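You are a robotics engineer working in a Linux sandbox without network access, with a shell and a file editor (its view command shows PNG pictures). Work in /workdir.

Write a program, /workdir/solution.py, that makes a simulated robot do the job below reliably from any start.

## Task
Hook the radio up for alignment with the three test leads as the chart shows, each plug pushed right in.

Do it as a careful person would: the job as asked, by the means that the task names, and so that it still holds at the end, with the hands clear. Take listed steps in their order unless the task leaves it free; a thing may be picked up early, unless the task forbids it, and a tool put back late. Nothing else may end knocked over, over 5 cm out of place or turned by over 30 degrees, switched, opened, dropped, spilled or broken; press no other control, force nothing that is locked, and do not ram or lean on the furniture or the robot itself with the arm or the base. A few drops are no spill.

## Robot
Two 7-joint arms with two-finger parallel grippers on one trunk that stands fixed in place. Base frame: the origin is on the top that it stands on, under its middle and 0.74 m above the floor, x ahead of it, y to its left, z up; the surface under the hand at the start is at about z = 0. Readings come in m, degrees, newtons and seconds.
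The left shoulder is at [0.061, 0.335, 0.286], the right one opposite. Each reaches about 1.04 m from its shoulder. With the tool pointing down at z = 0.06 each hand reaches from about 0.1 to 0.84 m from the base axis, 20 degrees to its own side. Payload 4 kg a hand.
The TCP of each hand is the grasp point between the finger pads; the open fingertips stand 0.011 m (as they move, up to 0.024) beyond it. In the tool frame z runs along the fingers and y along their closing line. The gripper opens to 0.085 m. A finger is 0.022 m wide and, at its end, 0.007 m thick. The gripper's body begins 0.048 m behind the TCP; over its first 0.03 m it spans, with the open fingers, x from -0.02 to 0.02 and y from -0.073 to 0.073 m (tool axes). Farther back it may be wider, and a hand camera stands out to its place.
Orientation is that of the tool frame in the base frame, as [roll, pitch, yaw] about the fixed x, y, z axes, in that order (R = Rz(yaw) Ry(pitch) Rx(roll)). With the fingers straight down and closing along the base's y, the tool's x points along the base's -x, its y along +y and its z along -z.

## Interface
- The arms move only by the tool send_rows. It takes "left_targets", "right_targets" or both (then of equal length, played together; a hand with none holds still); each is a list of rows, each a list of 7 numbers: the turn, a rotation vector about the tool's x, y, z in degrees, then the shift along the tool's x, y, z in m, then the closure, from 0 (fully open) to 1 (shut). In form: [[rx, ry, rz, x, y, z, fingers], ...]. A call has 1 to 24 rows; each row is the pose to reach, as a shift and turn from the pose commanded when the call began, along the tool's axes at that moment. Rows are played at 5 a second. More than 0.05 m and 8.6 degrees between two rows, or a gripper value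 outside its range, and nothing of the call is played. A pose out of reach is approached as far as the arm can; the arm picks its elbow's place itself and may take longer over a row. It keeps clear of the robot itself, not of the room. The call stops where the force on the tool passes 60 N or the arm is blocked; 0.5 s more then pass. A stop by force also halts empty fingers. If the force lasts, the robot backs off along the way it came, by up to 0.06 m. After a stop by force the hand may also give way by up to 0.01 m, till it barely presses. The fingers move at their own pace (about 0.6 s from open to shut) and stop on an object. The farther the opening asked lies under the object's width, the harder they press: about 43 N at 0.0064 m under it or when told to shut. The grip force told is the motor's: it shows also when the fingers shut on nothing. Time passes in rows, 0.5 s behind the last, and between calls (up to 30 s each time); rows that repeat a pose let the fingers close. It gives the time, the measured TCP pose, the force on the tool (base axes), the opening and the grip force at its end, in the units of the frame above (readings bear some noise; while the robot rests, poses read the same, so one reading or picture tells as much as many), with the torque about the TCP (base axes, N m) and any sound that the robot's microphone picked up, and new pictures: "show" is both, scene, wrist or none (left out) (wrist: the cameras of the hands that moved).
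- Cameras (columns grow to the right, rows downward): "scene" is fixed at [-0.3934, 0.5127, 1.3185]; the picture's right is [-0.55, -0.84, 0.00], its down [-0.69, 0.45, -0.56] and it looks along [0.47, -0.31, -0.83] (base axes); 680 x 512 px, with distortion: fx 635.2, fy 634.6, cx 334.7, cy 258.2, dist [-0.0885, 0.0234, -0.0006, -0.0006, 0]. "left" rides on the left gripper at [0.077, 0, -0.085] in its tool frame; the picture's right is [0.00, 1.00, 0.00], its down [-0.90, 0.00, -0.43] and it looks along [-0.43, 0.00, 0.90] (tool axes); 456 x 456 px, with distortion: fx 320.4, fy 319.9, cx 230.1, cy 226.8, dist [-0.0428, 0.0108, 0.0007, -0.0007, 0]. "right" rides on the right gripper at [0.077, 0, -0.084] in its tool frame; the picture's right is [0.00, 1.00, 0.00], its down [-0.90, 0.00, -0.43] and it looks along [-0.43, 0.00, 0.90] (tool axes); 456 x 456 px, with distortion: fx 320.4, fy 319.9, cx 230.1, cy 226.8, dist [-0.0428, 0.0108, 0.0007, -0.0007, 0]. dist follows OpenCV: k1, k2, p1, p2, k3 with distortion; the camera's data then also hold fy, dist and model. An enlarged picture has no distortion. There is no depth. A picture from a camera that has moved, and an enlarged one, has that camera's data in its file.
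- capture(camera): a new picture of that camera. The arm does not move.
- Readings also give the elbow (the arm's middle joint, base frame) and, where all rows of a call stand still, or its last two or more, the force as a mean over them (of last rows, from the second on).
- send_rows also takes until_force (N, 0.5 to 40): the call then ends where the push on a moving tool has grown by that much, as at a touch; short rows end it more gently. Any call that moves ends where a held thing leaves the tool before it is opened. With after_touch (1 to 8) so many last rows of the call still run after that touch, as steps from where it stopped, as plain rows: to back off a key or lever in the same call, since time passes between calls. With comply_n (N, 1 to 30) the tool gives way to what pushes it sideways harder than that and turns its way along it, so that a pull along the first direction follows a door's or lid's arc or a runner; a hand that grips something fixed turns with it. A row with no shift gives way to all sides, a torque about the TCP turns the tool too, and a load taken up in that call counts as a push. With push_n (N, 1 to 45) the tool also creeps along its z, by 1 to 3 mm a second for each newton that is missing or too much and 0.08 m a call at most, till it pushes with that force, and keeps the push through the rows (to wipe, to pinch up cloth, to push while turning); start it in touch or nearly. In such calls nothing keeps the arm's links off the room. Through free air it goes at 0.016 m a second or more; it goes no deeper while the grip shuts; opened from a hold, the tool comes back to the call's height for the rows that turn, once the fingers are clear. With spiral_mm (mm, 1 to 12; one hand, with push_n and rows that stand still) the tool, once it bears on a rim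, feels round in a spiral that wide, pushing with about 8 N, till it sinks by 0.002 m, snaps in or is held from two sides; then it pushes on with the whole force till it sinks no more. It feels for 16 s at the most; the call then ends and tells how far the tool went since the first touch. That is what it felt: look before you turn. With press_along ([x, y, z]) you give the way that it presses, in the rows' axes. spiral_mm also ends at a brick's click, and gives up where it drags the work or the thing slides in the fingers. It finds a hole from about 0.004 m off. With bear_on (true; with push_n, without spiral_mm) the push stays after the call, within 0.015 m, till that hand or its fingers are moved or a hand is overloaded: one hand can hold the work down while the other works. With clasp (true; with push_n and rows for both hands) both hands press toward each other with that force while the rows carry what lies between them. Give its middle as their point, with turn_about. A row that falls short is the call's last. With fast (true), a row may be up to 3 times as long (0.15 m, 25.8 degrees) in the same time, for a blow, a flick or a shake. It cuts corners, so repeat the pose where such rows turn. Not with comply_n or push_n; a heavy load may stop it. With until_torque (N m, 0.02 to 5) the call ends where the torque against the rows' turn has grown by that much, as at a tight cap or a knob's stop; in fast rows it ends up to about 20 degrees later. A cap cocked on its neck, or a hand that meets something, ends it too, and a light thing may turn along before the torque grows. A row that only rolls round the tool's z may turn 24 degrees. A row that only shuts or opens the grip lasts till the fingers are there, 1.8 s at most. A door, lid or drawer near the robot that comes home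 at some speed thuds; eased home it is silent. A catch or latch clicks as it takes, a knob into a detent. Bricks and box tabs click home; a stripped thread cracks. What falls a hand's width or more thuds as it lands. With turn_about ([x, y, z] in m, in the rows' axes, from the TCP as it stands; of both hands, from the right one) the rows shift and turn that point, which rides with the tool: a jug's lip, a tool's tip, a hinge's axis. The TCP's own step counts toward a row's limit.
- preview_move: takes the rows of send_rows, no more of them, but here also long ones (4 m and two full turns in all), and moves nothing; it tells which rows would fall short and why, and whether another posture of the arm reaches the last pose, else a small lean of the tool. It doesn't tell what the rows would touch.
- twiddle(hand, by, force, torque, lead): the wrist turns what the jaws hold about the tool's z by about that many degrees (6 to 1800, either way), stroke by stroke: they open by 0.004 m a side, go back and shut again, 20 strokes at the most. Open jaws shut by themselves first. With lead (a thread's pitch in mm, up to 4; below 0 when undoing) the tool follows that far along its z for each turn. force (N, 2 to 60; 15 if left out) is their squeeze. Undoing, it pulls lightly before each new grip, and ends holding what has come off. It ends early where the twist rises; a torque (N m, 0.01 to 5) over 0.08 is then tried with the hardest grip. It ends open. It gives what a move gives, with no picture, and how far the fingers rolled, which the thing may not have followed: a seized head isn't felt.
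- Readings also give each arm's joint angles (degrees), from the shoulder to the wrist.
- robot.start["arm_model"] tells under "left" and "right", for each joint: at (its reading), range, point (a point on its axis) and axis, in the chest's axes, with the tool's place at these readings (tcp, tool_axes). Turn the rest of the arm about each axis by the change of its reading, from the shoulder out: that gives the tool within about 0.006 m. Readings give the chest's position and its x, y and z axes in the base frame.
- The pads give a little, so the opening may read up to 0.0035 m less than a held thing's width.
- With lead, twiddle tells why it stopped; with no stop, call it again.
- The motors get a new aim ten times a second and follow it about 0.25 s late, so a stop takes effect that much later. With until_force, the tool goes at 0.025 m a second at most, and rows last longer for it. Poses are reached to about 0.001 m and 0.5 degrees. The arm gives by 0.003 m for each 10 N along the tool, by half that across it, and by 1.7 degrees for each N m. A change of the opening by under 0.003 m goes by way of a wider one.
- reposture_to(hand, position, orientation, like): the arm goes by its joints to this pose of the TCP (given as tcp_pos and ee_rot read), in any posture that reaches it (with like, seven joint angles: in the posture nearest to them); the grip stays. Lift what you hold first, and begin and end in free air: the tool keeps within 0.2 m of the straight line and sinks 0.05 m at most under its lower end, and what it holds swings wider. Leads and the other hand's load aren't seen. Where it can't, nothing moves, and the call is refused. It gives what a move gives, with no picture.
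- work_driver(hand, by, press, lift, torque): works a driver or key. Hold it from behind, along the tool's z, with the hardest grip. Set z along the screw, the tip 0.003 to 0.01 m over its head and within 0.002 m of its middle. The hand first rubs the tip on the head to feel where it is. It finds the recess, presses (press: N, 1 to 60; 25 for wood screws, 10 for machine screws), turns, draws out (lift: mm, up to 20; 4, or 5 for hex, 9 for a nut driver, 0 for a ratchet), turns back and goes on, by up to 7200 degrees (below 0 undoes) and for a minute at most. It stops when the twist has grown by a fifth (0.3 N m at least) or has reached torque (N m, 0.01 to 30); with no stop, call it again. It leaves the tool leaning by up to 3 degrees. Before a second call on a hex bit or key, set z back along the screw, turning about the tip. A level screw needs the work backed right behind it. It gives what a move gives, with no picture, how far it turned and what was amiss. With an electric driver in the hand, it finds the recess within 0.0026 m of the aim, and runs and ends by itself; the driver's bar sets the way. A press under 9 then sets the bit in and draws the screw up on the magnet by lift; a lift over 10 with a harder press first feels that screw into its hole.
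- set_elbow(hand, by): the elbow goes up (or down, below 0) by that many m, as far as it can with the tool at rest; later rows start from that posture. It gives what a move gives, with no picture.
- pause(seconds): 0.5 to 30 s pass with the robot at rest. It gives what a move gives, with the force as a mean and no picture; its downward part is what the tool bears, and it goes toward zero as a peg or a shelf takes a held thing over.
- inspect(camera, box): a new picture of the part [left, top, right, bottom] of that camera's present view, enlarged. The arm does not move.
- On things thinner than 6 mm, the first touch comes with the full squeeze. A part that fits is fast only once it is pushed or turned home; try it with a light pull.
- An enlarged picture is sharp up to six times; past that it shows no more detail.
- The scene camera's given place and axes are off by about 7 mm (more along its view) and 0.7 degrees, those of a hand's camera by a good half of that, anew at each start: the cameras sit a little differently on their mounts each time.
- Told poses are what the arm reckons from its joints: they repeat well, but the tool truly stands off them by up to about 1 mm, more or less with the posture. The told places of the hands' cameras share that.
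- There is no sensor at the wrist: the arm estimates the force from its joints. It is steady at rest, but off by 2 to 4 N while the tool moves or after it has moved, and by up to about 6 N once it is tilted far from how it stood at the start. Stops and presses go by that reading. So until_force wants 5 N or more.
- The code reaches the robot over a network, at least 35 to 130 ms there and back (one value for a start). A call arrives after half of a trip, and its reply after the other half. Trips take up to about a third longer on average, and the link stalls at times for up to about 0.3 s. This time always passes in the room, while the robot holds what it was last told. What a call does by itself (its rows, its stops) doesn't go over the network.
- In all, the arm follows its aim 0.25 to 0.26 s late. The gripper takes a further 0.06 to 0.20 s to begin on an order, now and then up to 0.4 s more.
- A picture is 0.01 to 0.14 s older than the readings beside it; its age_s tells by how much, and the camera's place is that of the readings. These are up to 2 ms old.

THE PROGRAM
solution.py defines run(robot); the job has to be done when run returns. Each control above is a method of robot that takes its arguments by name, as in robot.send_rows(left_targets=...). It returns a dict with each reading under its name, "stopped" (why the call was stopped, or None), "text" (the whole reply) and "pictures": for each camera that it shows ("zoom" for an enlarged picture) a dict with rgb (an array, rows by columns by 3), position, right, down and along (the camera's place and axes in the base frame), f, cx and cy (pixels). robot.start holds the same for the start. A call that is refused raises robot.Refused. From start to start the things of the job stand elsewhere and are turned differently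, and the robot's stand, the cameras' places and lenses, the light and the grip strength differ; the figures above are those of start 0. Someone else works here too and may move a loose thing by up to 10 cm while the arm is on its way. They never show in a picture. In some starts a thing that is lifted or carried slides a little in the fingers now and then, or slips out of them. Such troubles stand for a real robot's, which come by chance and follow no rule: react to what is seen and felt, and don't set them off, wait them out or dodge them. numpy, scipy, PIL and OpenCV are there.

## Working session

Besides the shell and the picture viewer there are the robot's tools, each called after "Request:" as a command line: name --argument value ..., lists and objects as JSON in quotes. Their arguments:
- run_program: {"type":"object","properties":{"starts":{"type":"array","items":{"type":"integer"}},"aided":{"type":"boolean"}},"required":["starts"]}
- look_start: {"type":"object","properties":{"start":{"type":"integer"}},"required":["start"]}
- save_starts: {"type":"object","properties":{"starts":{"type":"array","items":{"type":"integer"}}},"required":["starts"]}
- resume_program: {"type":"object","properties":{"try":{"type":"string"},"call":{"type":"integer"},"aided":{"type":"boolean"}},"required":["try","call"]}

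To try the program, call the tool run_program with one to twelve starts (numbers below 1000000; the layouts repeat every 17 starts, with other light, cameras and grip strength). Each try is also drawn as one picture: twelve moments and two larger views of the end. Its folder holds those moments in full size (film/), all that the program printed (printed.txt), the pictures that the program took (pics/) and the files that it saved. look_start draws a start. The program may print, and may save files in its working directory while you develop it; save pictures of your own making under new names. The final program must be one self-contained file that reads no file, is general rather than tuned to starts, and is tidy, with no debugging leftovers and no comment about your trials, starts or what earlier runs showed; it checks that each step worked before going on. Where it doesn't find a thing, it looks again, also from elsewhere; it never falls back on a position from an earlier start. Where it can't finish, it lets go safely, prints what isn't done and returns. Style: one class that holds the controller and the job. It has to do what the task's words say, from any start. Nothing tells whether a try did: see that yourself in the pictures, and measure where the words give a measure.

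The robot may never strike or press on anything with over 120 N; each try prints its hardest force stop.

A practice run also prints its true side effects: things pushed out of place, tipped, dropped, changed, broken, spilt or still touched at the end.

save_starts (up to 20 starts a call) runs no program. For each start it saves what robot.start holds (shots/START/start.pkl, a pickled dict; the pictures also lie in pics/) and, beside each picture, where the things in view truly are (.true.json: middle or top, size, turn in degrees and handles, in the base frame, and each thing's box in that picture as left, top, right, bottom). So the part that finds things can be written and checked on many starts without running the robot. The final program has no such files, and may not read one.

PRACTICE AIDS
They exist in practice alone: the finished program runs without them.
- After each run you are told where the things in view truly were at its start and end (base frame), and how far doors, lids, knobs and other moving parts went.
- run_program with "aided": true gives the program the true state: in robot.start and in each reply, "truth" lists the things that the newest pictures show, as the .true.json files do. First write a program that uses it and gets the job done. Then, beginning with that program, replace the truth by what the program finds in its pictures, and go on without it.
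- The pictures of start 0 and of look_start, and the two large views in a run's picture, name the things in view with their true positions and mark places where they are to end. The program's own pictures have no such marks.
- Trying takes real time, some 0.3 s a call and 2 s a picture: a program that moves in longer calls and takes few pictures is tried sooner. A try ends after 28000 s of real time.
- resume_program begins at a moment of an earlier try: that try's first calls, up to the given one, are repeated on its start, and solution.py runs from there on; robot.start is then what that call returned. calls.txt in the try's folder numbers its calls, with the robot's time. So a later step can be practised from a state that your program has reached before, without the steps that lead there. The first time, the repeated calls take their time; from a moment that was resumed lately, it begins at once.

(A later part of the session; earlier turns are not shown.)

```bash
cd /workdir; cat dev/p4_ctrl.py dev/p5_see.py
```

```text
class HookUp:
    """The controller and the job."""

    def __init__(self, robot):
        self.robot = robot
        self.state = dict(robot.start)
        self.rng = np.random.default_rng(1)
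        self.arms = {hand: read_arm(robot.start, hand) for hand in HANDS}
        self.opening = {hand: FULL_OPENING for hand in HANDS}
        self.held = {hand: None for hand in HANDS}
        self.mounts = {}
        for hand in HANDS:
            tcp, axes = self.pose(hand)
            picture = robot.start["pictures"][hand]
            self.mounts[hand] = axes.T @ (picture["position"] - tcp), axes.T @ picture_axes(picture)
        self.board = None
        self.chart = None
        self.places = {}
        self.seated = set()
        self.colour = None
        self.last_seen = {}

    # ------------------------------------------------------------ readings

    def pose(self, hand):
        axes = Rotation.from_euler("xyz", self.state[f"{hand}_ee_rot"], degrees=True).as_matrix()
        return np.array(self.state[f"{hand}_tcp_pos"], float), axes

    def joints(self, hand):
        return np.array(self.state[f"{hand}_joint angles"], float)

    def force(self, hand):
        return np.array(self.state[f"{hand}_ft_force"], float)

    def width(self, hand):
        return self.state[f"{hand}_width"]

    def held_plug(self, hand):
        """The plug in that hand, in the base frame."""
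        return carried(self.held[hand], *self.pose(hand))

    def note_held(self, hand, plug):
        """Notes how a plug, given in the base frame, sits in that hand."""
        tcp, axes = self.pose(hand)
        self.held[hand] = carried(plug, -axes.T @ tcp, axes.T)

    def socket(self, name):
        instrument, offset = SOCKETS[name]
        return placed(self.places[instrument], np.array([SOCKET_ROW, offset, PANEL_HEIGHT]))

    # ------------------------------------------------------------ the room

    def obstacles(self):
        """Boxes for bench, walls, shelf, mast and the things of the job; generous ones for what is not found yet."""
        middle, doubt = (0.0, 0.14) if self.board is None else (self.board[1], 0.0)
        boxes = [box([-1, -2, -1], [2, 2, 0]), box([0.70, -2, -1], [2, 2, 2]), box([0.44, -2, 0.69], [1, 2, 1.3]),
                 box([-2, -2, -1], [2, middle + doubt - 0.635, 2]), box([0, middle + 0.68, 0], [1, 2, 0.05]),
                 box([-0.3, -0.05, 0], [0.06, 0.05, 0.2]), box([-0.4, -0.1, 0.2], [0.0, 0.1, 1.0])]
        if self.board is None:
            boxes.append(box([0.12, -0.5, 0], [0.34, 0.5, 0.09]))
        else:
            boxes.append(box([-0.085, -0.35, 0], [0.085, 0.35, 0.012], *place_frame(self.board)))
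        for name, place in self.places.items():
            half = INSTRUMENTS[name][1] / 2
            boxes.append(box([-PANEL_DEPTH / 2, -half, 0], [PANEL_DEPTH / 2, half, PANEL_HEIGHT], *place_frame(place)))
            if name != "speaker":
                boxes.append(box([0.01, 0.008 - half, 0], [0.038, 0.046 - half, 0.081], *place_frame(place)))
        if self.chart is None:
            boxes.append(box([0, -0.5, 0], [0.1, 0.5, CHART_LENGTH], *chart_frame(np.array([0.32, 0, 0]))))
        else:
            half = CHART_WIDTH / 2 + 0.008
            boxes.append(box([-0.008, -half, 0], [0.03, half, CHART_LENGTH + 0.008], *chart_frame(self.chart)))
            boxes.append(box([0.1, -half, 0], [0.2, half, 0.18], *place_frame(self.chart)))
        for name in self.seated:
            boxes.append(box([-0.009, -0.009, 0], [0.009, 0.009, 0.06], self.socket(name)))
        return boxes

    def arches(self):
        """Boxes round the leads that are in place, which the hands keep out of where they can."""
        ends = [np.array([self.socket(name) for name in pair.values()]) for pair in CHART.values()
                if all(name in self.seated for name in pair.values())]
        return [box(pair.min(0) - [0.02, 0.005, 0], pair.max(0) + [0.02, 0.005, 0.2]) for pair in ends]

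    def clearance(self, hand, q):
        """For each posture the least gap to the room and the robot, and the gap to the leads in place."""
        other = OTHER[hand]
        tool = tool_balls(self.width(hand))
        if self.held[hand] is not None:
            tip = self.held[hand].centre + self.held[hand].along * (BODY_LENGTH / 2)
            tool = np.vstack([tool, [*tip, 0.0]])
        centres, radii = arm_balls(self.arms[hand], q.reshape(-1, 7), tool)
        beside, beside_radii = arm_balls(self.arms[other], self.joints(other), tool_balls(self.width(other)))
        gap = np.min([(box_distance(centres[:, 5:], self.obstacles()) - radii[5:]).min(1),
                      ball_gap(centres[:, 5:], radii[5:], beside[0], beside_radii) - 0.015,
                      ball_gap(centres[:, 16:], radii[16:], centres[:, :9], radii[:9]) - 0.008], 0)
        lead_gap = (box_distance(centres[:, 16:], self.arches()) - radii[16:]).min(1)
        return gap.reshape(q.shape[:-1]), lead_gap.reshape(q.shape[:-1])

    # ------------------------------------------------------------ planning

    def rate(self, hand, q, goals, which):
        """Cost of standing at the goals in these postures; infinite where the moves that follow would fail."""
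        arm = self.arms[hand]
        track, followed = q[:, None], np.ones(len(q), bool)
        if len(goals[0].then):
            corners = np.array([[goal.position, *goal.then] for goal in goals])[which]
            legs = np.linspace(corners[:, :-1], corners[:, 1:], 4, axis=2)[:, :, 1:].reshape(len(q), -1, 3)
            axes = np.array([goal.axes for goal in goals])[which]
            after, followed = arm_follow(arm, q, legs, np.repeat(axes[:, None], legs.shape[1], 1))
            track = np.concatenate([track, after], 1)
        gap, lead_gap = self.clearance(hand, track)
        elbow_height = arm_frames(arm, q)[2][:, 3, 2]
        cost = (np.array([goal.cost for goal in goals])[which]
                + np.maximum(25 - joint_room(arm, track).min(1), 0) ** 2 / 200
                + 40 * np.maximum(0.03 - gap[:, 0], 0) + 40 * np.maximum(0.01 - lead_gap.min(1), 0)
                + 4 * np.maximum(0.62 - elbow_height, 0))
        return np.where(followed & (gap[:, 0] > 0.001) & (gap.min(1) > -0.001), cost, np.inf)

    def postures(self, hand, goals):
        """Postures that serve any of the goals: the joint angles, their goal and their cost."""
        q, which = arm_postures(self.arms[hand], np.array([goal.position for goal in goals]),
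                                np.array([goal.axes for goal in goals]), self.joints(hand), self.rng,
                                int(np.clip(600 // len(goals), 6, 80)))
        cost = self.rate(hand, q, goals, which) if len(q) else np.zeros(0)
        usable = np.isfinite(cost)
        return q[usable], which[usable], cost[usable]

    def plan(self, hand, goals, by_rows, spread):
        """The best of many ways to any of the goals, as its cost, its goal and its postures; None if none is clear.

        Ways run through joint space with one bend. By rows the arm places its elbow itself, so there the postures
        are those that it will take.
        """
        arm, now = self.arms[hand], self.joints(hand)
        q, which, cost = self.postures(hand, goals)
        if not len(q):
            return None
        order = np.argsort(cost + norm(q - now) / 100)
        chosen = np.r_[order[:30], order[(len(order) * self.rng.random(130) ** 3).astype(int)]]
        q, which, cost = q[chosen], which[chosen], cost[chosen]
        scatter = spread * self.rng.random((len(q), 1, 1)) * (np.arange(len(q)) >= 30)[:, None, None]
        share = np.linspace(0, 1, 33)[1:, None]
        bend = 1 - np.abs(2 * share - 1)
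        track = now + share * (q - now)[:, None] + bend * scatter * self.rng.normal(0, 25, (len(q), 1, 7))
        followed = joint_room(arm, track).min(1) > min(JOINT_MARGIN, joint_room(arm, now) - 1)
        if by_rows:
            positions, axes = arm_frames(arm, track.reshape(-1, 7))[:2]
            positions, axes = positions.reshape(len(q), -1, 3), axes.reshape(len(q), -1, 3, 3)
            if self.held[hand] is not None:
                here = arm_frames(arm, now)[0]
                positions = here + share * (positions[:, -1:] - here)
                positions += bend * scatter * self.rng.normal([0, 0, 0.01], 0.015, (len(q), 1, 3))
            track, followed = arm_follow(arm, now, positions, axes)
        track, which, cost = track[followed], which[followed], cost[followed]
        if not len(track):
            return None
        if by_rows:
            cost = self.rate(hand, track[:, -1], goals, which)
        gap, lead_gap = self.clearance(hand, track)
        least = np.minimum(0, self.clearance(hand, now[None])[0] - 0.002 + 0.1 * np.maximum(share[:, 0] - 0.1, 0))
        cost = (cost + norm(np.diff(track, axis=1)).sum(1) / 100 + 60 * np.maximum(0.03 - gap, 0).mean(1)
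                + 100 * np.maximum(0.02 - lead_gap, 0).mean(1))
        cost[(gap < least).any(1)] = np.inf
        best = np.argmin(cost)
        if np.isinf(cost[best]):
            return None
        return cost[best], goals[which[best]], np.vstack([now, track[best]])

    # ------------------------------------------------------------ moving

    def send(self, hand, shifts, twists=None, **options):
        """Plays shifts and turns (rotation vectors), given in the base axes from the present pose."""
        axes = self.pose(hand)[1]
        shifts = np.atleast_2d(shifts)
        twists = np.zeros_like(shifts) if twists is None else twists
        closure = np.full((len(shifts), 1), 1 - self.opening[hand] / FULL_OPENING)
        rows = np.hstack([np.degrees(twists @ axes), shifts @ axes, closure])
        reply = self.robot.send_rows(**{f"{hand}_targets": rows.tolist()}, **options)
        self.state.update(reply)
        return reply

    def follow(self, hand, positions, axes, pace=0.03):
        """Moves the tool along a path of poses, easing in and out, by `pace` a row at most."""
        turns = Rotation.from_matrix(axes)
        rows = np.maximum(norm(np.diff(positions, axis=0)) / pace,
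                          np.degrees((turns[1:] * turns[:-1].inv()).magnitude()) / 7.0)
        clock = np.r_[0, np.cumsum(1.5 * rows + 1e-6)]
        calls = int(np.ceil(clock[-1] / 24))
        count = max(2, int(np.ceil(clock[-1] / calls)))
        share = np.arange(1, count + 1) / count
        for call in range(calls):
            times = np.minimum((call + share ** 2 * (3 - 2 * share)) * clock[-1] / calls, clock[-1])
            tcp, now = self.pose(hand)
            shifts = np.column_stack([np.interp(times, clock, column) for column in np.transpose(positions)]) - tcp
            twists = (Slerp(clock, turns)(times) * Rotation.from_matrix(now.T)).as_rotvec()
            try:
                stopped = self.send(hand, shifts, twists)["stopped"]
            except self.robot.Refused as refusal:
                stopped = str(refusal)
            if stopped or norm(self.pose(hand)[0] - tcp - shifts[-1]) > 0.008:
                raise Setback(f"the {hand} hand did not get through ({stopped or 'it fell short'})")

    def slide(self, hand, position, axes=None, pace=0.02):
        """Moves the tool in a straight line."""
        tcp, now = self.pose(hand)
        self.follow(hand, np.array([tcp, position]), np.array([now, now if axes is None else axes]), pace)

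    def feel(self, hand, position):
        """Moves the tool slowly in a straight line that ends at a touch. Returns how far it stayed from the place."""
        way = position - self.pose(hand)[0]
        count = int(np.clip(norm(way) / 0.004, 2, 24))
        self.send(hand, np.outer(np.arange(1, count + 1) / count, way), until_force=12)
        return norm(position - self.pose(hand)[0])

    def swing(self, hand, track):
        """Moves an empty hand by its joints along a planned way. Tells whether the robot took it."""
        middle = track[len(track) // 2]
        direct = norm(middle - (track[0] + track[-1]) / 2) < 1
        for q in track[-1:] if direct else (middle, track[-1]):
            position, axes = arm_frames(self.arms[hand], q)[:2]
            orientation = Rotation.from_matrix(axes[0]).as_euler("xyz", degrees=True)
            try:
                self.state.update(self.robot.reposture_to(hand=hand, position=position[0].tolist(),
                                                          orientation=orientation.tolist(), like=q.tolist()))
            except self.robot.Refused:
                return False
            if self.state["stopped"]:
                raise Setback(f"the {hand} arm was stopped ({self.state['stopped']})")
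        return True

    def travel(self, hand, goals, what):
        """Brings the hand to the best of the goals that it can get to, and returns that goal."""
        for spread in (0.6, 1.2, 2.0, 3.0, 3.0) if goals else ():
            rows = self.plan(hand, goals, True, spread)
            joints = self.plan(hand, goals, False, spread) if self.held[hand] is None else None
            if joints and (not rows or joints[0] < rows[0] - 0.7) and self.swing(hand, joints[2]):
                return joints[1]
            if rows and norm(rows[2][0] - self.joints(hand)) < 1:
                self.follow(hand, *arm_frames(self.arms[hand], rows[2])[:2],
                            pace=0.045 if self.held[hand] is None else 0.022)
                return rows[1]
        raise Setback(f"the {hand} hand finds no way to {what}")

    def set_opening(self, hand, opening):
        if opening != self.opening[hand]:
            self.opening[hand] = opening
            self.send(hand, np.zeros((2, 3)))
        if opening > 0:
            self.held[hand] = None

    def wait(self, seconds):
        self.state.update(self.robot.pause(seconds=seconds))

    def view_goal(self, hand, target, axes, distance, cost=0.0, aside=0.0):
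        """The goal with these tool axes from which the camera sees the target clear of the fingers."""
        place, camera = self.mounts[hand]
        return Goal(target - axes @ (place + distance * camera @ unit([aside, -0.25, 1])), axes, cost)

    def park(self, hand):
        """Takes an empty hand out of the way, to its own side."""
        tcp = self.pose(hand)[0]
        if SIDE[hand] * tcp[1] > 0.29 and tcp[2] > 0.3:
            return
        self.travel(hand, [Goal(np.array([x, SIDE[hand] * y, 0.34]), slanted_axes(-UP, heading(way), 0), 5 * (0.45 - y))
                           for x, y, way in product((0.3, 0.4), (0.3, 0.37, 0.45), range(0, 360, 45))], "its rest")

    # ------------------------------------------------------------ looking

    def look(self, hand, target=None, span=0.11):
        """A view from the hand's camera: all that it sees, or enlarged to about `span` round the target."""
        tcp, axes = self.pose(hand)
        place, camera = self.mounts[hand]
        lens = self.robot.start["pictures"][hand]
        view = View(None, tcp + axes @ place, axes @ camera, lens["f"], np.array([lens["cx"], lens["cy"]]))
        size = side = len(lens["rgb"])
        left = top = 0
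        if target is not None:
            side = int(np.clip(span * scale_at(view, target), size / 6, size))
            left, top = np.clip(project(view, target) - side / 2, 0, size - side).astype(int).tolist()
        picture = self.robot.inspect(camera=hand, box=[left, top, left + side, top + side])["pictures"]["zoom"]
        return View(np.float32(picture["rgb"]), view.position, picture_axes(picture), picture["f"],
                    np.array([picture["cx"], picture["cy"]]))

    def survey(self):
        """Finds how each camera truly sits on its hand, then the row of instruments and the chart."""
        row = [patch for name, (shift, _, _) in INSTRUMENTS.items() for patch in panel_patches(name, shift)]
        views, checked = [], set()
        for x, y, way in ((0.24, 0.18, 180), (0.28, 0.3, 150), (0.18, 0.22, 100), (0.3, 0.18, 180)):
            for hand in HANDS:
                target = np.array([x, SIDE[hand] * y, PANEL_HEIGHT])
                self.travel(hand, [self.view_goal(hand, target, slanted_axes(-UP, heading(SIDE[hand] * (way - less)), lean),
                                                  0.42, less / 20) for less, lean in product((0, 15, 30), (5, 15))],
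                            "look over the bench")
                view, (place, camera) = self.look(hand), self.mounts[hand]
                error = see_fingers(view, *self.pose(hand))
                if error is not None:
                    checked.add(hand)
                    self.mounts[hand] = place - error, camera
                    views.append(view._replace(position=view.position - self.pose(hand)[1] @ error))
            if len(checked) < len(HANDS):
                continue
            board, match = locate(views, row, np.array([0.27, 0, 0]), (0.135, 0.27, 15))
            if match < 0.6:
                continue
            self.board = board
            self.places = {name: np.r_[placed(board, shift * LEFT)[:2], board[2]]
                           for name, (shift, _, _) in INSTRUMENTS.items()}
            chart, match = locate(views, chart_patches(), np.r_[placed(board, 0.16 * AHEAD)[:2], board[2]],
                                  (0.09, 0.3, 21), CHART_LEAN)
            if match > 0.55:
                self.chart = chart
                return
        if self.board is None:
            raise Setback("the instruments are not found")

    def follow_instrument(self, hand, name):
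        """Checks that the instrument of that socket still stands where it did, and notes its new place if not."""
        instrument = SOCKETS[name][0]
        views, patches, place = [self.look(hand)], panel_patches(instrument), self.places[instrument]
        if locate(views, patches, place, (0, 0, 0))[1] < 0.4:
            place, match = locate(views, patches, place, (0.12, 0.12, 30))
            if match > 0.7:
                self.places[instrument] = place

    def rest_place(self, start, line):
        """Where the middle of a plug that comes along a line meets the bench or what stands on it."""
        points = start + np.outer(np.arange(0.05, 1.2, 0.0005), line)
        return points[np.argmax(box_distance(points, self.obstacles()) < BODY_WIDTH / 2 + 0.00025)]

    def resting_plug(self, view, line):
        """The loose plug on that line of sight, whether it lies flat or askew; None if there is none."""
        spot = self.rest_place(view.position, line)
        plug, fit = see_plug(view, self.colour, [plug_at(spot, heading(way)) for way in range(0, 360, 10)], LYING_DOUBT)
        if fit < 0.72:
            guesses = [plug_at(spot + depth * line, heading(way) * np.cos(dip) - UP * np.sin(dip)) for depth, dip, way
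                       in product((-0.03, 0.01), (-0.4, 0.0, 0.4, 0.8, 1.25), range(0, 360, 15))]
            askew, better = see_plug(view, self.colour, guesses, FREE_DOUBT)
            if better > fit + 0.1 and box_distance(askew.centre, self.obstacles()) > 0.002:
                plug, fit = askew, better
        seated = any(norm(plug.centre - self.socket(name)) < 0.025 and plug.along[2] < -0.8 for name in self.seated)
        return plug if fit > 0.45 and not seated else None

    def search(self):
        """Looks over the bench from one place after another, and yields the loose plugs of the lead seen from each."""
        spots = [placed(self.board, np.array([x, side * y, 0.0])) for x, y in ((0.03, 0.48), (-0.05, 0.2), (0.2, 0.45))
                 for side in ((1, -1) if self.socket(CHART[self.colour]["left"])[1] > self.board[1] else (-1, 1))]
        spots.append(placed(self.board, -0.08 * AHEAD))
        if self.colour in self.last_seen:
            spots.insert(0, self.last_seen[self.colour] * [1, 1, 0])
        for spot in spots:
            hand = "left" if spot[1] > 0 else "right"
            self.park(OTHER[hand])
            self.set_opening(hand, FULL_OPENING)
            self.travel(hand, [self.view_goal(hand, spot, slanted_axes(-UP, heading(way), lean), 0.45,
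                                              abs(lean + 15) / 10 + 3 * abs(aside) + self.rng.random() / 2, aside)
                               for way, lean, aside in product(range(0, 360, 30), (-15, 0, 15), (-0.25, 0, 0.25))],
                        f"look for the {self.colour} lead")
            view, plugs = self.look(hand), []
            for pixel in blobs(view, self.colour, 0.42)[:6]:
                line = sight_line(view, pixel)
                plug = self.resting_plug(self.look(hand, self.rest_place(view.position, line)), line)
                if plug is not None and all(norm(plug.centre - known.centre) > 0.01 for known in plugs):
                    plugs.append(plug)
                if len(plugs) == len(self.empty_sockets()):
                    break
            if plugs:
                self.last_seen[self.colour] = plugs[0].centre
                yield plugs

    def nearest_line(self, view, target):
        """The line of sight to the patch of the lead's colour that is nearest to the target."""
        pixels = blobs(view, self.colour, (target - view.position) @ view.axes[:, 2])
        if not pixels:
            raise Setback(f"the {self.colour} plug is not where it was expected")
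        return sight_line(view, min(pixels, key=lambda pixel: norm(pixel - project(view, target))))

    def look_again(self, hand, plug):
        """The resting plug as the hand sees it from close by."""
        view = self.look(hand, plug.centre)
        plug = self.resting_plug(view, self.nearest_line(view, plug.centre))
        if plug is None:
            raise Setback(f"the {self.colour} plug is not where it was")
        return plug

    def hanging_plug(self, hand, target, span):
        """The plug that hangs near the target, once it has stopped swinging."""
        track = []
        for pause in (0.5, 1.6, 2.9) * 7:
            view = self.look(hand, target, span)
            line, distance = self.nearest_line(view, target), norm(target - view.position)
            plug, fit = see_plug(view, self.colour, [plug_at(view.position + share * distance * line, -UP, roll)
                                                     for share, roll in product(np.linspace(0.8, 1.25, 7), (0, 15, 30))],
                                 FREE_DOUBT)
            track = [*track[-1:], plug.centre] if fit > 0.4 else []
            if len(track) == 2:
                target, sway = np.mean(track, 0), track[1] - track[0]
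                if norm(np.cross(sway, line)) < 0.0015 and norm(sway) < 0.004:
                    return plug._replace(centre=target)
            self.wait(pause)
        raise Setback(f"the hanging {self.colour} plug does not come to rest")

    def sight_plug(self, hand, name):
        """Notes how the plug sits in the hand. Returns the socket's mouth as that hand sees it, or None."""
        plug = self.held_plug(hand)
        target = (plug.centre + self.socket(name)) / 2 + 0.01 * UP
        own = self.look(hand, target)
        plug, fit = see_gripped(own, self.colour, plug)
        mouth = see_socket(own, self.socket(name), 0.012)
        if fit < 0.3 or mouth is None:
            return None
        plug, mouth = see_over_socket(own, self.look(OTHER[hand], target), self.colour, plug, mouth)
        self.note_held(hand, plug)
        return mouth
```

```bash
cd /workdir; cat dev/p6_job.py dev/debug.py
```

```text
    # ------------------------------------------------------------ taking a lead

    def empty_sockets(self):
        """The sockets that still wait for a plug of the lead, by the side that they are on."""
        return {side: name for side, name in CHART[self.colour].items() if name not in self.seated}

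    def anchor(self, hand):
        """Where the other end of the lead is held or plugged in; None if it is loose."""
        if self.held[OTHER[hand]] is not None:
            return self.held_plug(OTHER[hand]).centre
        for name in CHART[self.colour].values():
            if name in self.seated:
                return self.socket(name) + UP * BODY_LENGTH / 2
        return None

    def has_body(self, hand):
        return 0.0105 < self.width(hand) < 0.0165

    def grips_well(self, hand):
        """Looks how the plug sits in the fingers now, and tells whether it can be pushed in like that."""
        if not self.has_body(hand):
            return False
        plug = self.held_plug(hand)
        plug, fit = see_gripped(self.look(hand, plug.centre, 0.09), self.colour, plug)
        if fit < 0.3:
            return False
        self.note_held(hand, plug)
        grip = self.held[hand]
        return 12 < grip_slant(grip) < 52 and (grip.centre - grip_place(grip_slant(grip), 0)) @ grip.top > 0.001

    def close_on(self, hand, plug):
        """Shuts the fingers on the plug and checks by their opening that they have its body."""
        self.set_opening(hand, 0.0)
        if not self.has_body(hand):
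            self.let_go(hand)
            raise Setback(f"the {hand} hand missed the {self.colour} plug")
        tcp, axes = self.pose(hand)
        along = unit(plug.along @ axes * [1, 0, 1])
        self.held[hand] = Plug((plug.centre - tcp) @ axes * [1, 0, 1], np.cross(LEFT, along), LEFT, along)

    def let_go(self, hand):
        """Opens the fingers and draws the hand back."""
        self.set_opening(hand, PLUG_OPENING)
        tcp, axes = self.pose(hand)
        self.slide(hand, tcp - 0.06 * axes[:, 2])

    def grasp_goals(self, plug, slants):
        """Goals just over a resting plug, from which the fingertips come down to a grip with these slants."""
        goals = []
        floor = plug.centre[2] - box_distance(plug.centre, self.obstacles())
        lying = abs(plug.along[2]) < 0.35
        top = plug_at(plug.centre, plug.along).top
        rolls, skews = ((0,), (0, -12, 12)) if lying else (range(-180, 180, 30), (0,))
        for slant, roll, skew in product(slants, rolls, skews):
            along = turn(UP * np.radians(skew)) @ plug.along
            axes = slanted_axes(along, turn(along * np.radians(roll)) @ top, slant)
            grip = plug.centre - axes @ grip_place(slant, 0.0062)
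            lowest = grip[2] + axes[2, 2] * FINGERTIP - abs(axes[2, 0]) * 0.011
            if lying:
                grip[2] += np.clip(floor + 0.0008 - lowest, -0.003, 0.0)
            back = unit(UP - axes[:, 2])
            cost = abs(slant - 35) / 10 + abs(skew) / 6 + abs(roll) / 90 * (1 - abs(plug.along[2]))
            goals.append(Goal(grip + 0.05 * back, axes, cost, (grip, grip + 0.05 * back + 0.03 * UP)))
        return goals

    def choose_plug(self):
        """The hand, the plug and the slants for the best grip on a loose plug of the lead."""
        for plugs in self.search():
            middle = np.mean([plug.centre for plug in plugs], 0)
            for slants in (SLANTS, SLANTS + STEEP_SLANTS):
                options = []
                for plug, hand in product(plugs, HANDS):
                    if SIDE[hand] * plug.centre[1] > -0.3:
                        self.set_opening(hand, PLUG_OPENING)
                        cost = self.postures(hand, self.grasp_goals(plug, slants))[2].min(initial=np.inf)
                        cost -= 5 * SIDE[hand] * np.clip(plug.centre[1], -0.2, 0.2)
                        keeps_bend = SIDE[hand] * (middle - plug.centre) @ plug.across > 0
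                        options.append((cost - keeps_bend, hand, plug))
                cost, hand, plug = min(options, key=lambda option: option[0])
                if np.isfinite(cost):
                    return hand, plug, slants
        raise Setback(f"no {self.colour} plug is found where a hand can grip it")

    def pick_up(self):
        """Finds a loose plug of the lead and takes it off whatever it lies on."""
        hand, plug, slants = self.choose_plug()
        self.park(OTHER[hand])
        for _ in range(4):
            goal = self.travel(hand, self.grasp_goals(plug, slants), f"the {self.colour} plug")
            before, plug = plug, self.look_again(hand, plug)
            if norm(plug.centre - before.centre) < 0.008 and plug.along @ before.along > 0.99:
                break
        else:
            raise Setback(f"the {self.colour} plug does not stay in place")
        shift = plug.centre - before.centre
        if self.feel(hand, goal.then[0] + shift) > 0.004:
            self.slide(hand, goal.position)
            raise Setback(f"something is in the way of the grip on the {self.colour} plug")
        self.close_on(hand, plug)
        self.slide(hand, goal.then[1] + shift, pace=0.015)

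    def falls_on_arm(self):
        """Whether the lead's slack would come to lie against an arm's column if it fell toward the robot."""
        ends = [self.socket(name) - 0.1 * AHEAD for name in CHART[self.colour].values()]
        return any(norm((end - arm["point"][0])[:2]) < 0.085 for end in ends for arm in self.arms.values())

    def hang(self, hand):
        """Lifts the held plug until the other one hangs free, and brings that over the instruments."""
        def goals_over(spots, ways):
            return [Goal(np.array([*spot, HANG_HEIGHT]) + 0.04 * heading(way), slanted_axes(-UP, heading(way), lean),
                         cost + abs(lean - 20) / 40) for (spot, cost), way, lean in product(spots, ways, (5, 20, 35))]

        self.park(OTHER[hand])
        here = self.held_plug(hand).centre
        if here[2] < HANG_HEIGHT - 0.1:
            spots = [np.array([x, here[1] + y]) for x, y in product((0.2, 0.26, 0.32), (-0.1, -0.05, 0, 0.05, 0.1))]
            self.travel(hand, goals_over([(spot, 15 * norm(spot - here[:2])) for spot in spots],
                                         SIDE[hand] * np.arange(30, 300, 40)), "lift the lead")
        target = np.clip(self.socket(CHART[self.colour][OTHER[hand]])[1], -0.14, 0.14)
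        spots = []
        for x, y in product((0.22, 0.26, 0.3), (-0.1, -0.05, 0, 0.05, 0.1)):
            room = box_distance(np.array([x, target + y, HANG_HEIGHT - HANG_DROP]), self.arches())
            spots.append(((x, target + y), 12 * abs(y) + 10 * abs(x - 0.26) + 60 * max(0.08 - room, 0)))
        ways = np.arange(140, 190, 15) if self.falls_on_arm() else np.arange(30, 130, 30)
        self.travel(hand, goals_over(spots, SIDE[hand] * ways), "offer the lead")

    def hand_over(self, giver):
        """Lets the other hand take the plug that hangs from the giver's."""
        hand = OTHER[giver]
        self.hang(giver)
        self.set_opening(hand, 0.06)
        tcp, axes = self.pose(giver)
        target = tcp - 0.04 * unit(axes[:, 0] * [1, 1, 0]) - HANG_DROP * UP
        self.travel(hand, [self.view_goal(hand, target, slanted_axes(-UP, heading(SIDE[hand] * way), lean), 0.27,
                                          abs(way - 50) / 50 + abs(lean - 40) / 20)
                           for way, lean in product(range(-15, 120, 15), (30, 40, 50))], "watch the hanging plug")
        self.wait(12)
        plug, goals = self.hanging_plug(hand, target, 0.24), []
        for way in range(-30, 140, 15):
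            axes = slanted_axes(plug.along, heading(SIDE[hand] * way), 35)
            grip = plug.centre - axes @ grip_place(35, 0.0105)
            goals.append(Goal(grip - 0.05 * axes[:, 2], axes, abs(way - 50) / 60, (grip,)))
        goal = self.travel(hand, goals, "the hanging plug")
        plug = self.hanging_plug(hand, plug.centre, 0.11)
        self.slide(hand, plug.centre - goal.axes @ grip_place(35, 0.0105), pace=0.012)
        self.close_on(hand, plug)
        if self.falls_on_arm():
            self.drape(giver)

    def drape(self, hand):
        """Lowers the held plug with its cable leaving ahead, so that the slack falls away from the robot."""
        anchor = self.anchor(hand)
        self.travel(hand, [Goal(np.array([x, anchor[1] + SIDE[hand] * y, 0.27]),
                                slanted_axes(-UP, heading(SIDE[hand] * way), lean), abs(way - 160) / 40 + 10 * y)
                           for x, y, way, lean in product((0.2, 0.24), (0.1, 0.14, 0.18), (130, 145, 160, 175), (-10, 5))],
                    "lay out the slack")

    def lay_down(self, hand):
        """Puts the held plug down where it can be taken with a good grip again, and lets go."""
        here, anchor, grip = self.held_plug(hand).centre, self.anchor(hand), self.held[hand]
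        if anchor is None:
            spots = placed(self.board, grid((-0.03, 0.05), SIDE[hand] * np.array([0.42, 0.5]), [0.0]))
        else:
            spots = anchor + grid((-0.08, 0.025, 0.06), (-0.15, -0.1, -0.05, 0.05, 0.1, 0.15), [0.0])
        rests = [self.rest_place(np.r_[spot[:2], 0.2], -UP) for spot in spots]
        plugs = [plug_at(rest, heading(way)) for rest, way in product(rests, range(90, 271, 45))]
        plugs = [plug for plug in plugs if np.ptp(box_distance(plug.centre + ring(0.02, 8), self.obstacles())) < 0.001]
        _, which, _ = self.postures(hand, [self.grasp_goals(plug._replace(centre=plug.centre + 0.003 * UP), (35,))[0]
                                           for plug in plugs])
        goals = []
        for plug in (plugs[k] for k in set(which)):
            axes = plug_axes(plug) @ plug_axes(grip).T
            down = plug.centre - axes @ grip.centre + 0.008 * UP
            goals.append(Goal(down + 0.04 * UP, axes, 5 * norm(plug.centre - here), (down,)))
        self.feel(hand, self.travel(hand, goals, "lay the plug down").then[0] - 0.007 * UP)
        self.last_seen[self.colour] = self.pose(hand)[0]
        self.let_go(hand)

    # ------------------------------------------------------------ plugging in

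    def socket_goals(self, hand, name, favourite):
        """Goals that hold the plug upright just over the socket, the hand leaning the favourite way if it can."""
        grip, goals = self.held[hand], []
        for way in range(-60, 170, 10):
            axes = slanted_axes(-UP, heading(SIDE[hand] * way), grip_slant(grip))
            home = self.socket(name) + UP * BODY_LENGTH / 2 - axes @ grip.centre
            over = home + UP * (PIN_LENGTH[self.colour] + 0.02)
            home[2] = max(home[2], PANEL_HEIGHT + 0.001 - axes[2] @ [0.011, 0, FINGERTIP])
            goals.append(Goal(over, axes, abs(way - favourite) / 40, (home, home - 0.06 * axes[:, 2])))
        return goals

    def stand_by(self, hand, name):
        """Brings the hand to its own side of the socket, from where its camera sees the other hand's plug go in."""
        target, anchor = self.socket(name) + 0.02 * UP, self.anchor(hand)
        goals = []
        for way, lean, distance, aside in product(range(0, 100, 15), (25, 35), (0.26, 0.3, 0.35), (-0.25, 0.25)):
            goal = self.view_goal(hand, target, slanted_axes(-UP, heading(SIDE[hand] * way), lean), distance,
                                  abs(way - 50) / 40 + 5 * distance, aside)
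            slack = self.held[hand] is None or norm(goal.position - anchor) < LEAD_SPAN
            if slack and SIDE[hand] * (goal.position - target)[1] > 0.08:
                goals.append(goal)
        self.travel(hand, goals, f"watch {name}")

    def set_over(self, hand, place):
        """Holds the plug upright with the tip of its pin at that place."""
        for _ in range(4):
            plug, (tcp, axes) = self.held_plug(hand), self.pose(hand)
            tip = plug.centre + (BODY_LENGTH / 2 + PIN_LENGTH[self.colour]) * plug.along
            if norm((tip - place) * [1, 1, 0.4]) < 0.0007 and plug.along[2] < -0.9998:
                break
            righting = turn(np.cross(plug.along, -UP))
            self.slide(hand, place + righting @ (tcp - tip), righting @ axes, 0.006)

    def push_home(self, hand, mouth):
        """Pushes the plug straight down. Tells whether its pin entered, and whether it snapped."""
        start, rest = self.pose(hand)[0], self.force(hand)[2]
        depth = self.held_plug(hand).centre[2] - BODY_LENGTH / 2 - mouth[2]
        gap = depth - PIN_LENGTH[self.colour]
        sent, sunk, snapped = 0.0, 0.0, False
        step = max(gap, -0.002) + 0.005
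        while step > 0.0005 and sent < depth + 0.02:
            count = int(np.ceil(step / 0.0015))
            reply = self.send(hand, -UP * step * np.minimum(np.arange(1, count + 3) / count, 1)[:, None])
            snapped |= "snap" in reply["text"]
            sent += step
            sunk, push = start[2] - self.pose(hand)[0][2], self.force(hand)[2] - rest
            if reply["stopped"] or (sunk < gap + 0.002 and push > 9 and not snapped):
                break
            step = min(0.015, max(depth - sunk - 0.002, 0) + 0.0003 * (24 - push)) if push < 21 else 0
        entered = snapped or sunk > gap + 0.003
        self.send(hand, UP * np.linspace(0, max(sent - sunk, 0) if entered else sent, 5)[1:, None])
        return entered, snapped

    def seat(self, hand, mouth, snapped):
        """Lets go of a plug that has entered and looks whether it is right in; pushes it further if it is not."""
        home = mouth + UP * BODY_LENGTH / 2
        for _ in range(3):
            plug = self.held_plug(hand)
            self.set_opening(hand, PLUG_OPENING)
            guesses = [plug._replace(centre=home + height * UP) for height in (0, 0.02)]
            plug, fit = see_plug(self.look(hand, home, 0.09), self.colour, guesses, (0.001, 0.002, 0.01, 0.03, 0.03, 0.1))
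            if (plug.centre[2] - home[2] < (0.003 if snapped else 0.0012)) if fit > 0.35 else snapped:
                return True
            if fit < 0.35:
                break
            self.slide(hand, plug.centre - self.pose(hand)[1] @ grip_place(35, 0.009) + 0.003 * UP, pace=0.006)
            self.close_on(hand, plug)
            snapped |= self.push_home(hand, mouth)[1]
        return False

    def plug_in(self, hand, name, favourite):
        """Sets the held plug over the socket by sight, pushes it home and lets go."""
        self.stand_by(OTHER[hand], name)
        self.follow_instrument(OTHER[hand], name)
        self.travel(hand, self.socket_goals(hand, name, favourite), name)
        mouth = self.sight_plug(hand, name)
        for offset in (0, 0, 0.0025, -0.0025, 0.005, -0.005) if mouth is not None else ():
            self.set_over(hand, mouth + 0.007 * UP)
            seen = self.sight_plug(hand, name)
            mouth = mouth if seen is None else seen
            self.set_over(hand, mouth + 0.005 * UP + offset * self.held_plug(hand).top)
            entered, snapped = self.push_home(hand, mouth)
            if entered:
                if self.seat(hand, mouth, snapped):
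                    self.seated.add(name)
                self.let_go(hand)
                return
        self.slide(hand, self.pose(hand)[0] + 0.08 * UP)
        raise Setback(f"the {self.colour} plug does not go into {name}")

    # ------------------------------------------------------------ the job

    def holders(self):
        """The hands that have hold of the lead, the lower one first. A hand that has lost it is opened."""
        for hand in HANDS:
            if self.held[hand] is not None:
                self.last_seen[self.colour] = self.pose(hand)[0]
                if not self.has_body(hand):
                    self.wait(1)
                if self.width(hand) < 0.0015:
                    self.set_opening(hand, PLUG_OPENING)
        return sorted((hand for hand in HANDS if self.held[hand] is not None), key=lambda hand: self.pose(hand)[0][2])

    def next_step(self, setbacks):
        """Does what the lead needs next, whatever state the steps before have left it in."""
        holders, empty = self.holders(), self.empty_sockets()
        if not holders:
            return self.pick_up()
        if len(holders) < len(empty):
            return self.hand_over(holders[0])
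        for hand in holders:
            if not self.grips_well(hand):
                return self.let_go(hand) if len(holders) == 2 else self.lay_down(hand)
        hand = holders[0]
        return self.plug_in(hand, empty.get(hand) or empty[OTHER[hand]], (55, 20, 85)[setbacks % 3])

    def connect(self, colour):
        """Works on one lead until both its plugs are in; puts it down if that does not come about."""
        self.colour, setbacks = colour, 0
        for _ in range(20):
            if not self.empty_sockets() or setbacks > 6:
                break
            try:
                self.next_step(setbacks)
            except Setback as setback:
                setbacks += 1
                print(f"Setback: {setback}.")
        for hand in self.holders():
            try:
                self.lay_down(hand)
            except Setback:
                self.set_opening(hand, FULL_OPENING)

    def run(self):
        try:
            self.survey()
            for colour in ("red", "blue", "yellow") * 2:
                self.connect(colour)
            for hand in HANDS:
                self.park(hand)
        except Setback as setback:
            print(f"Stopped: {setback}.")
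        missing = [f"{colour} plug in {name}" for colour, ends in CHART.items() for name in ends.values()
                   if name not in self.seated]
        print("Not done: " + ", ".join(missing) if missing else "All six plugs are in.")


def run(robot):
    HookUp(robot).run()


import builtins, pickle, time
def log(*a):
    with open('log.txt','a') as f: builtins.print(*a,file=f)
def print(*a): log(*a); builtins.print(*a)
np.set_printoptions(suppress=True,precision=3,linewidth=200)
def _wrap(name,show):
    f=globals()[name]
    def g(*a,**k):
        r=f(*a,**k); log('     ',name,show(r,*a)); return r
    globals()[name]=g
_mm=lambda v:(v*1000).round(1)
_wrap('see_fingers',lambda r,*a:r if r is None else _mm(r))
_wrap('locate',lambda r,*a:f'{r[0]} {r[1]:.2f}')
_wrap('see_plug',lambda r,*a:f'{_mm(r[0].centre)} {r[0].along.round(2)} {r[1]:.2f}')
_wrap('see_gripped',lambda r,v,c,p:f'{_mm((r[0].centre-p.centre)@plug_axes(p))} sw {np.degrees(r[0].along@p.top):.1f} {r[1]:.2f}')
_wrap('see_socket',lambda r,v,m,*a:r if r is None else _mm(r-m))
_wrap('see_over_socket',lambda r,o,s,c,p,m:f'd {_mm((r[0].centre-p.centre)@plug_axes(p))} sw {np.degrees(r[0].along@p.top):.1f} tip {_mm((r[0].centre+r[0].along*(.016+PIN_LENGTH[c])-r[1])@plug_axes(p))}')
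class Spy:
    def __init__(s,r): s.r=r; s.n=0; s.start=r.start; s.Refused=r.Refused; s.truth=None
    def __getattr__(s,k):
        def f(**a):
            s.n+=1
            try: rep=getattr(s.r,k)(**a)
            except s.Refused as e: log('   ! refused',k,str(e)[:150]); raise
            if k=='inspect': s.truth=rep.get('truth')
            elif 'heard' in rep['text'] or rep['stopped']: log('   !',s.n,rep['time'],rep['stopped'],rep.get('heard'),rep['left_width'],rep['right_width'])
            return rep
        return f
class Debug(HookUp):
    def look(s,hand,target=None,span=.11):
        import sys
        v=super().look(hand,target,span); tag=sys._getframe(1).f_code.co_name
        pickle.dump(dict(view=tuple(v._replace(rgb=np.uint8(v.rgb))),truth=s.robot.truth,cam=hand,colour=s.colour,places=s.places,board=s.board,chart=s.chart,mounts=s.mounts,seated=s.seated,opening=s.opening,held={h:None if g is None else tuple(g) for h,g in s.held.items()},target=target,st={k:v for k,v in s.state.items() if k.startswith(('left','right','time'))}),open(f'd{s.robot.n:03d}_{tag}_{hand}.pkl','wb'))
        log('    look',s.robot.n,tag,hand,[(t['centre'],t['tilt']) for t in s.robot.truth or [] if t['name']==f'{s.colour} plug'] if target is not None else '')
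        return v
    def travel(s,hand,goals,what):
        t=time.process_time(); n=s.robot.n; g=super().travel(hand,goals,what); A=s.pose(hand)[1]
        log(f"  #{n} {s.state['time']} {hand} {what} {s.pose(hand)[0]} way {SIDE[hand]*np.degrees(np.arctan2(A[1,0],A[0,0])):.0f} q {s.joints(hand).round().astype(int)} w {s.width(hand)} cpu {time.process_time()-t:.1f}"); return g
    def push_home(s,hand,mouth):
        r=super().push_home(hand,mouth); log('   push',bool(r[0]),r[1],_mm(s.held_plug(hand).centre-mouth)); return r
    def feel(s,hand,p):
        r=super().feel(hand,p); log('   feel',_mm(s.pose(hand)[0]-p),s.force(hand)); return r
    def note_held(s,hand,plug):
        super().note_held(hand,plug); g=s.held[hand]; log('      held',hand,f'slant {grip_slant(g):.1f}',_mm((g.centre-grip_place(grip_slant(g),0))@plug_axes(g)))
    def next_step(s,k):
        log(f' STEP after call {s.robot.n}',s.colour); pickle.dump({k:getattr(s,k) for k in ('opening','mounts','board','chart','places','seated','colour','last_seen')}|{'held':{h:None if g is None else tuple(g) for h,g in s.held.items()}},open(f's{s.robot.n:03d}.pkl','wb'))
        return super().next_step(k)
def run(robot):
    Debug(Spy(robot)).run()
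```

Request:
run_program --starts '[11]' --aided true

```text
start 11: the program ran to its end; ended at 400 s after 218 calls; force stops 0; side effects: tr blue lead is still touched; picture: runs/013_start11/film.png
truly, at the start (base frame, m): red test lead middle [0.381, 0.43, 0.003]; red plug middle [0.291, 0.502, 0.007], turned -112.0 degrees; red plug middle [0.265, 0.452, 0.007], turned -114.0 degrees; yellow test lead middle [0.385, 0.387, 0.005]; yellow plug middle [0.26, 0.407, 0.007], turned -91.0 degrees; yellow plug middle [0.264, 0.351, 0.007], turned -84.0 degrees; blue test lead middle [0.392, -0.584, 0.003]; blue plug middle [0.273, -0.541, 0.007], turned -97.0 degrees; blue plug middle [0.266, -0.596, 0.007], turned -97.0 degrees; hook-up chart middle [0.448, -0.056, 0.133], turned -87.0 degrees; signal generator middle [0.235, 0.162, 0.046], turned -91.0 degrees; output meter middle [0.231, -0.213, 0.046], turned -91.0 degrees; portable radio middle [0.233, -0.018, 0.046], turned -91.0 degrees; test board middle [0.233, -0.106, 0.006], turned -91.0 degrees; test speaker middle [0.229, -0.383, 0.04], turned -91.0 degrees
truly, at the end (base frame, m): red test lead middle [0.128, 0.077, 0.111]; red plug middle [0.194, 0.042, 0.084], turned 29.0 degrees; red plug middle [0.195, 0.124, 0.084], turned 110.0 degrees; yellow test lead middle [0.132, -0.163, 0.141]; yellow plug middle [0.191, -0.213, 0.074], turned 94.0 degrees; yellow plug middle [0.193, -0.078, 0.074], turned 120.0 degrees; blue test lead middle [0.149, -0.327, 0.175]; blue plug middle [0.19, -0.383, 0.074], turned 40.0 degrees; blue plug middle [0.191, -0.273, 0.074], turned 112.0 degrees; test speaker middle [0.23, -0.384, 0.04], turned -91.0 degrees; output meter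 middle [0.231, -0.214, 0.046], turned -91.0 degrees; signal generator middle [0.236, 0.161, 0.046], turned -91.0 degrees
All six plugs are in.
```

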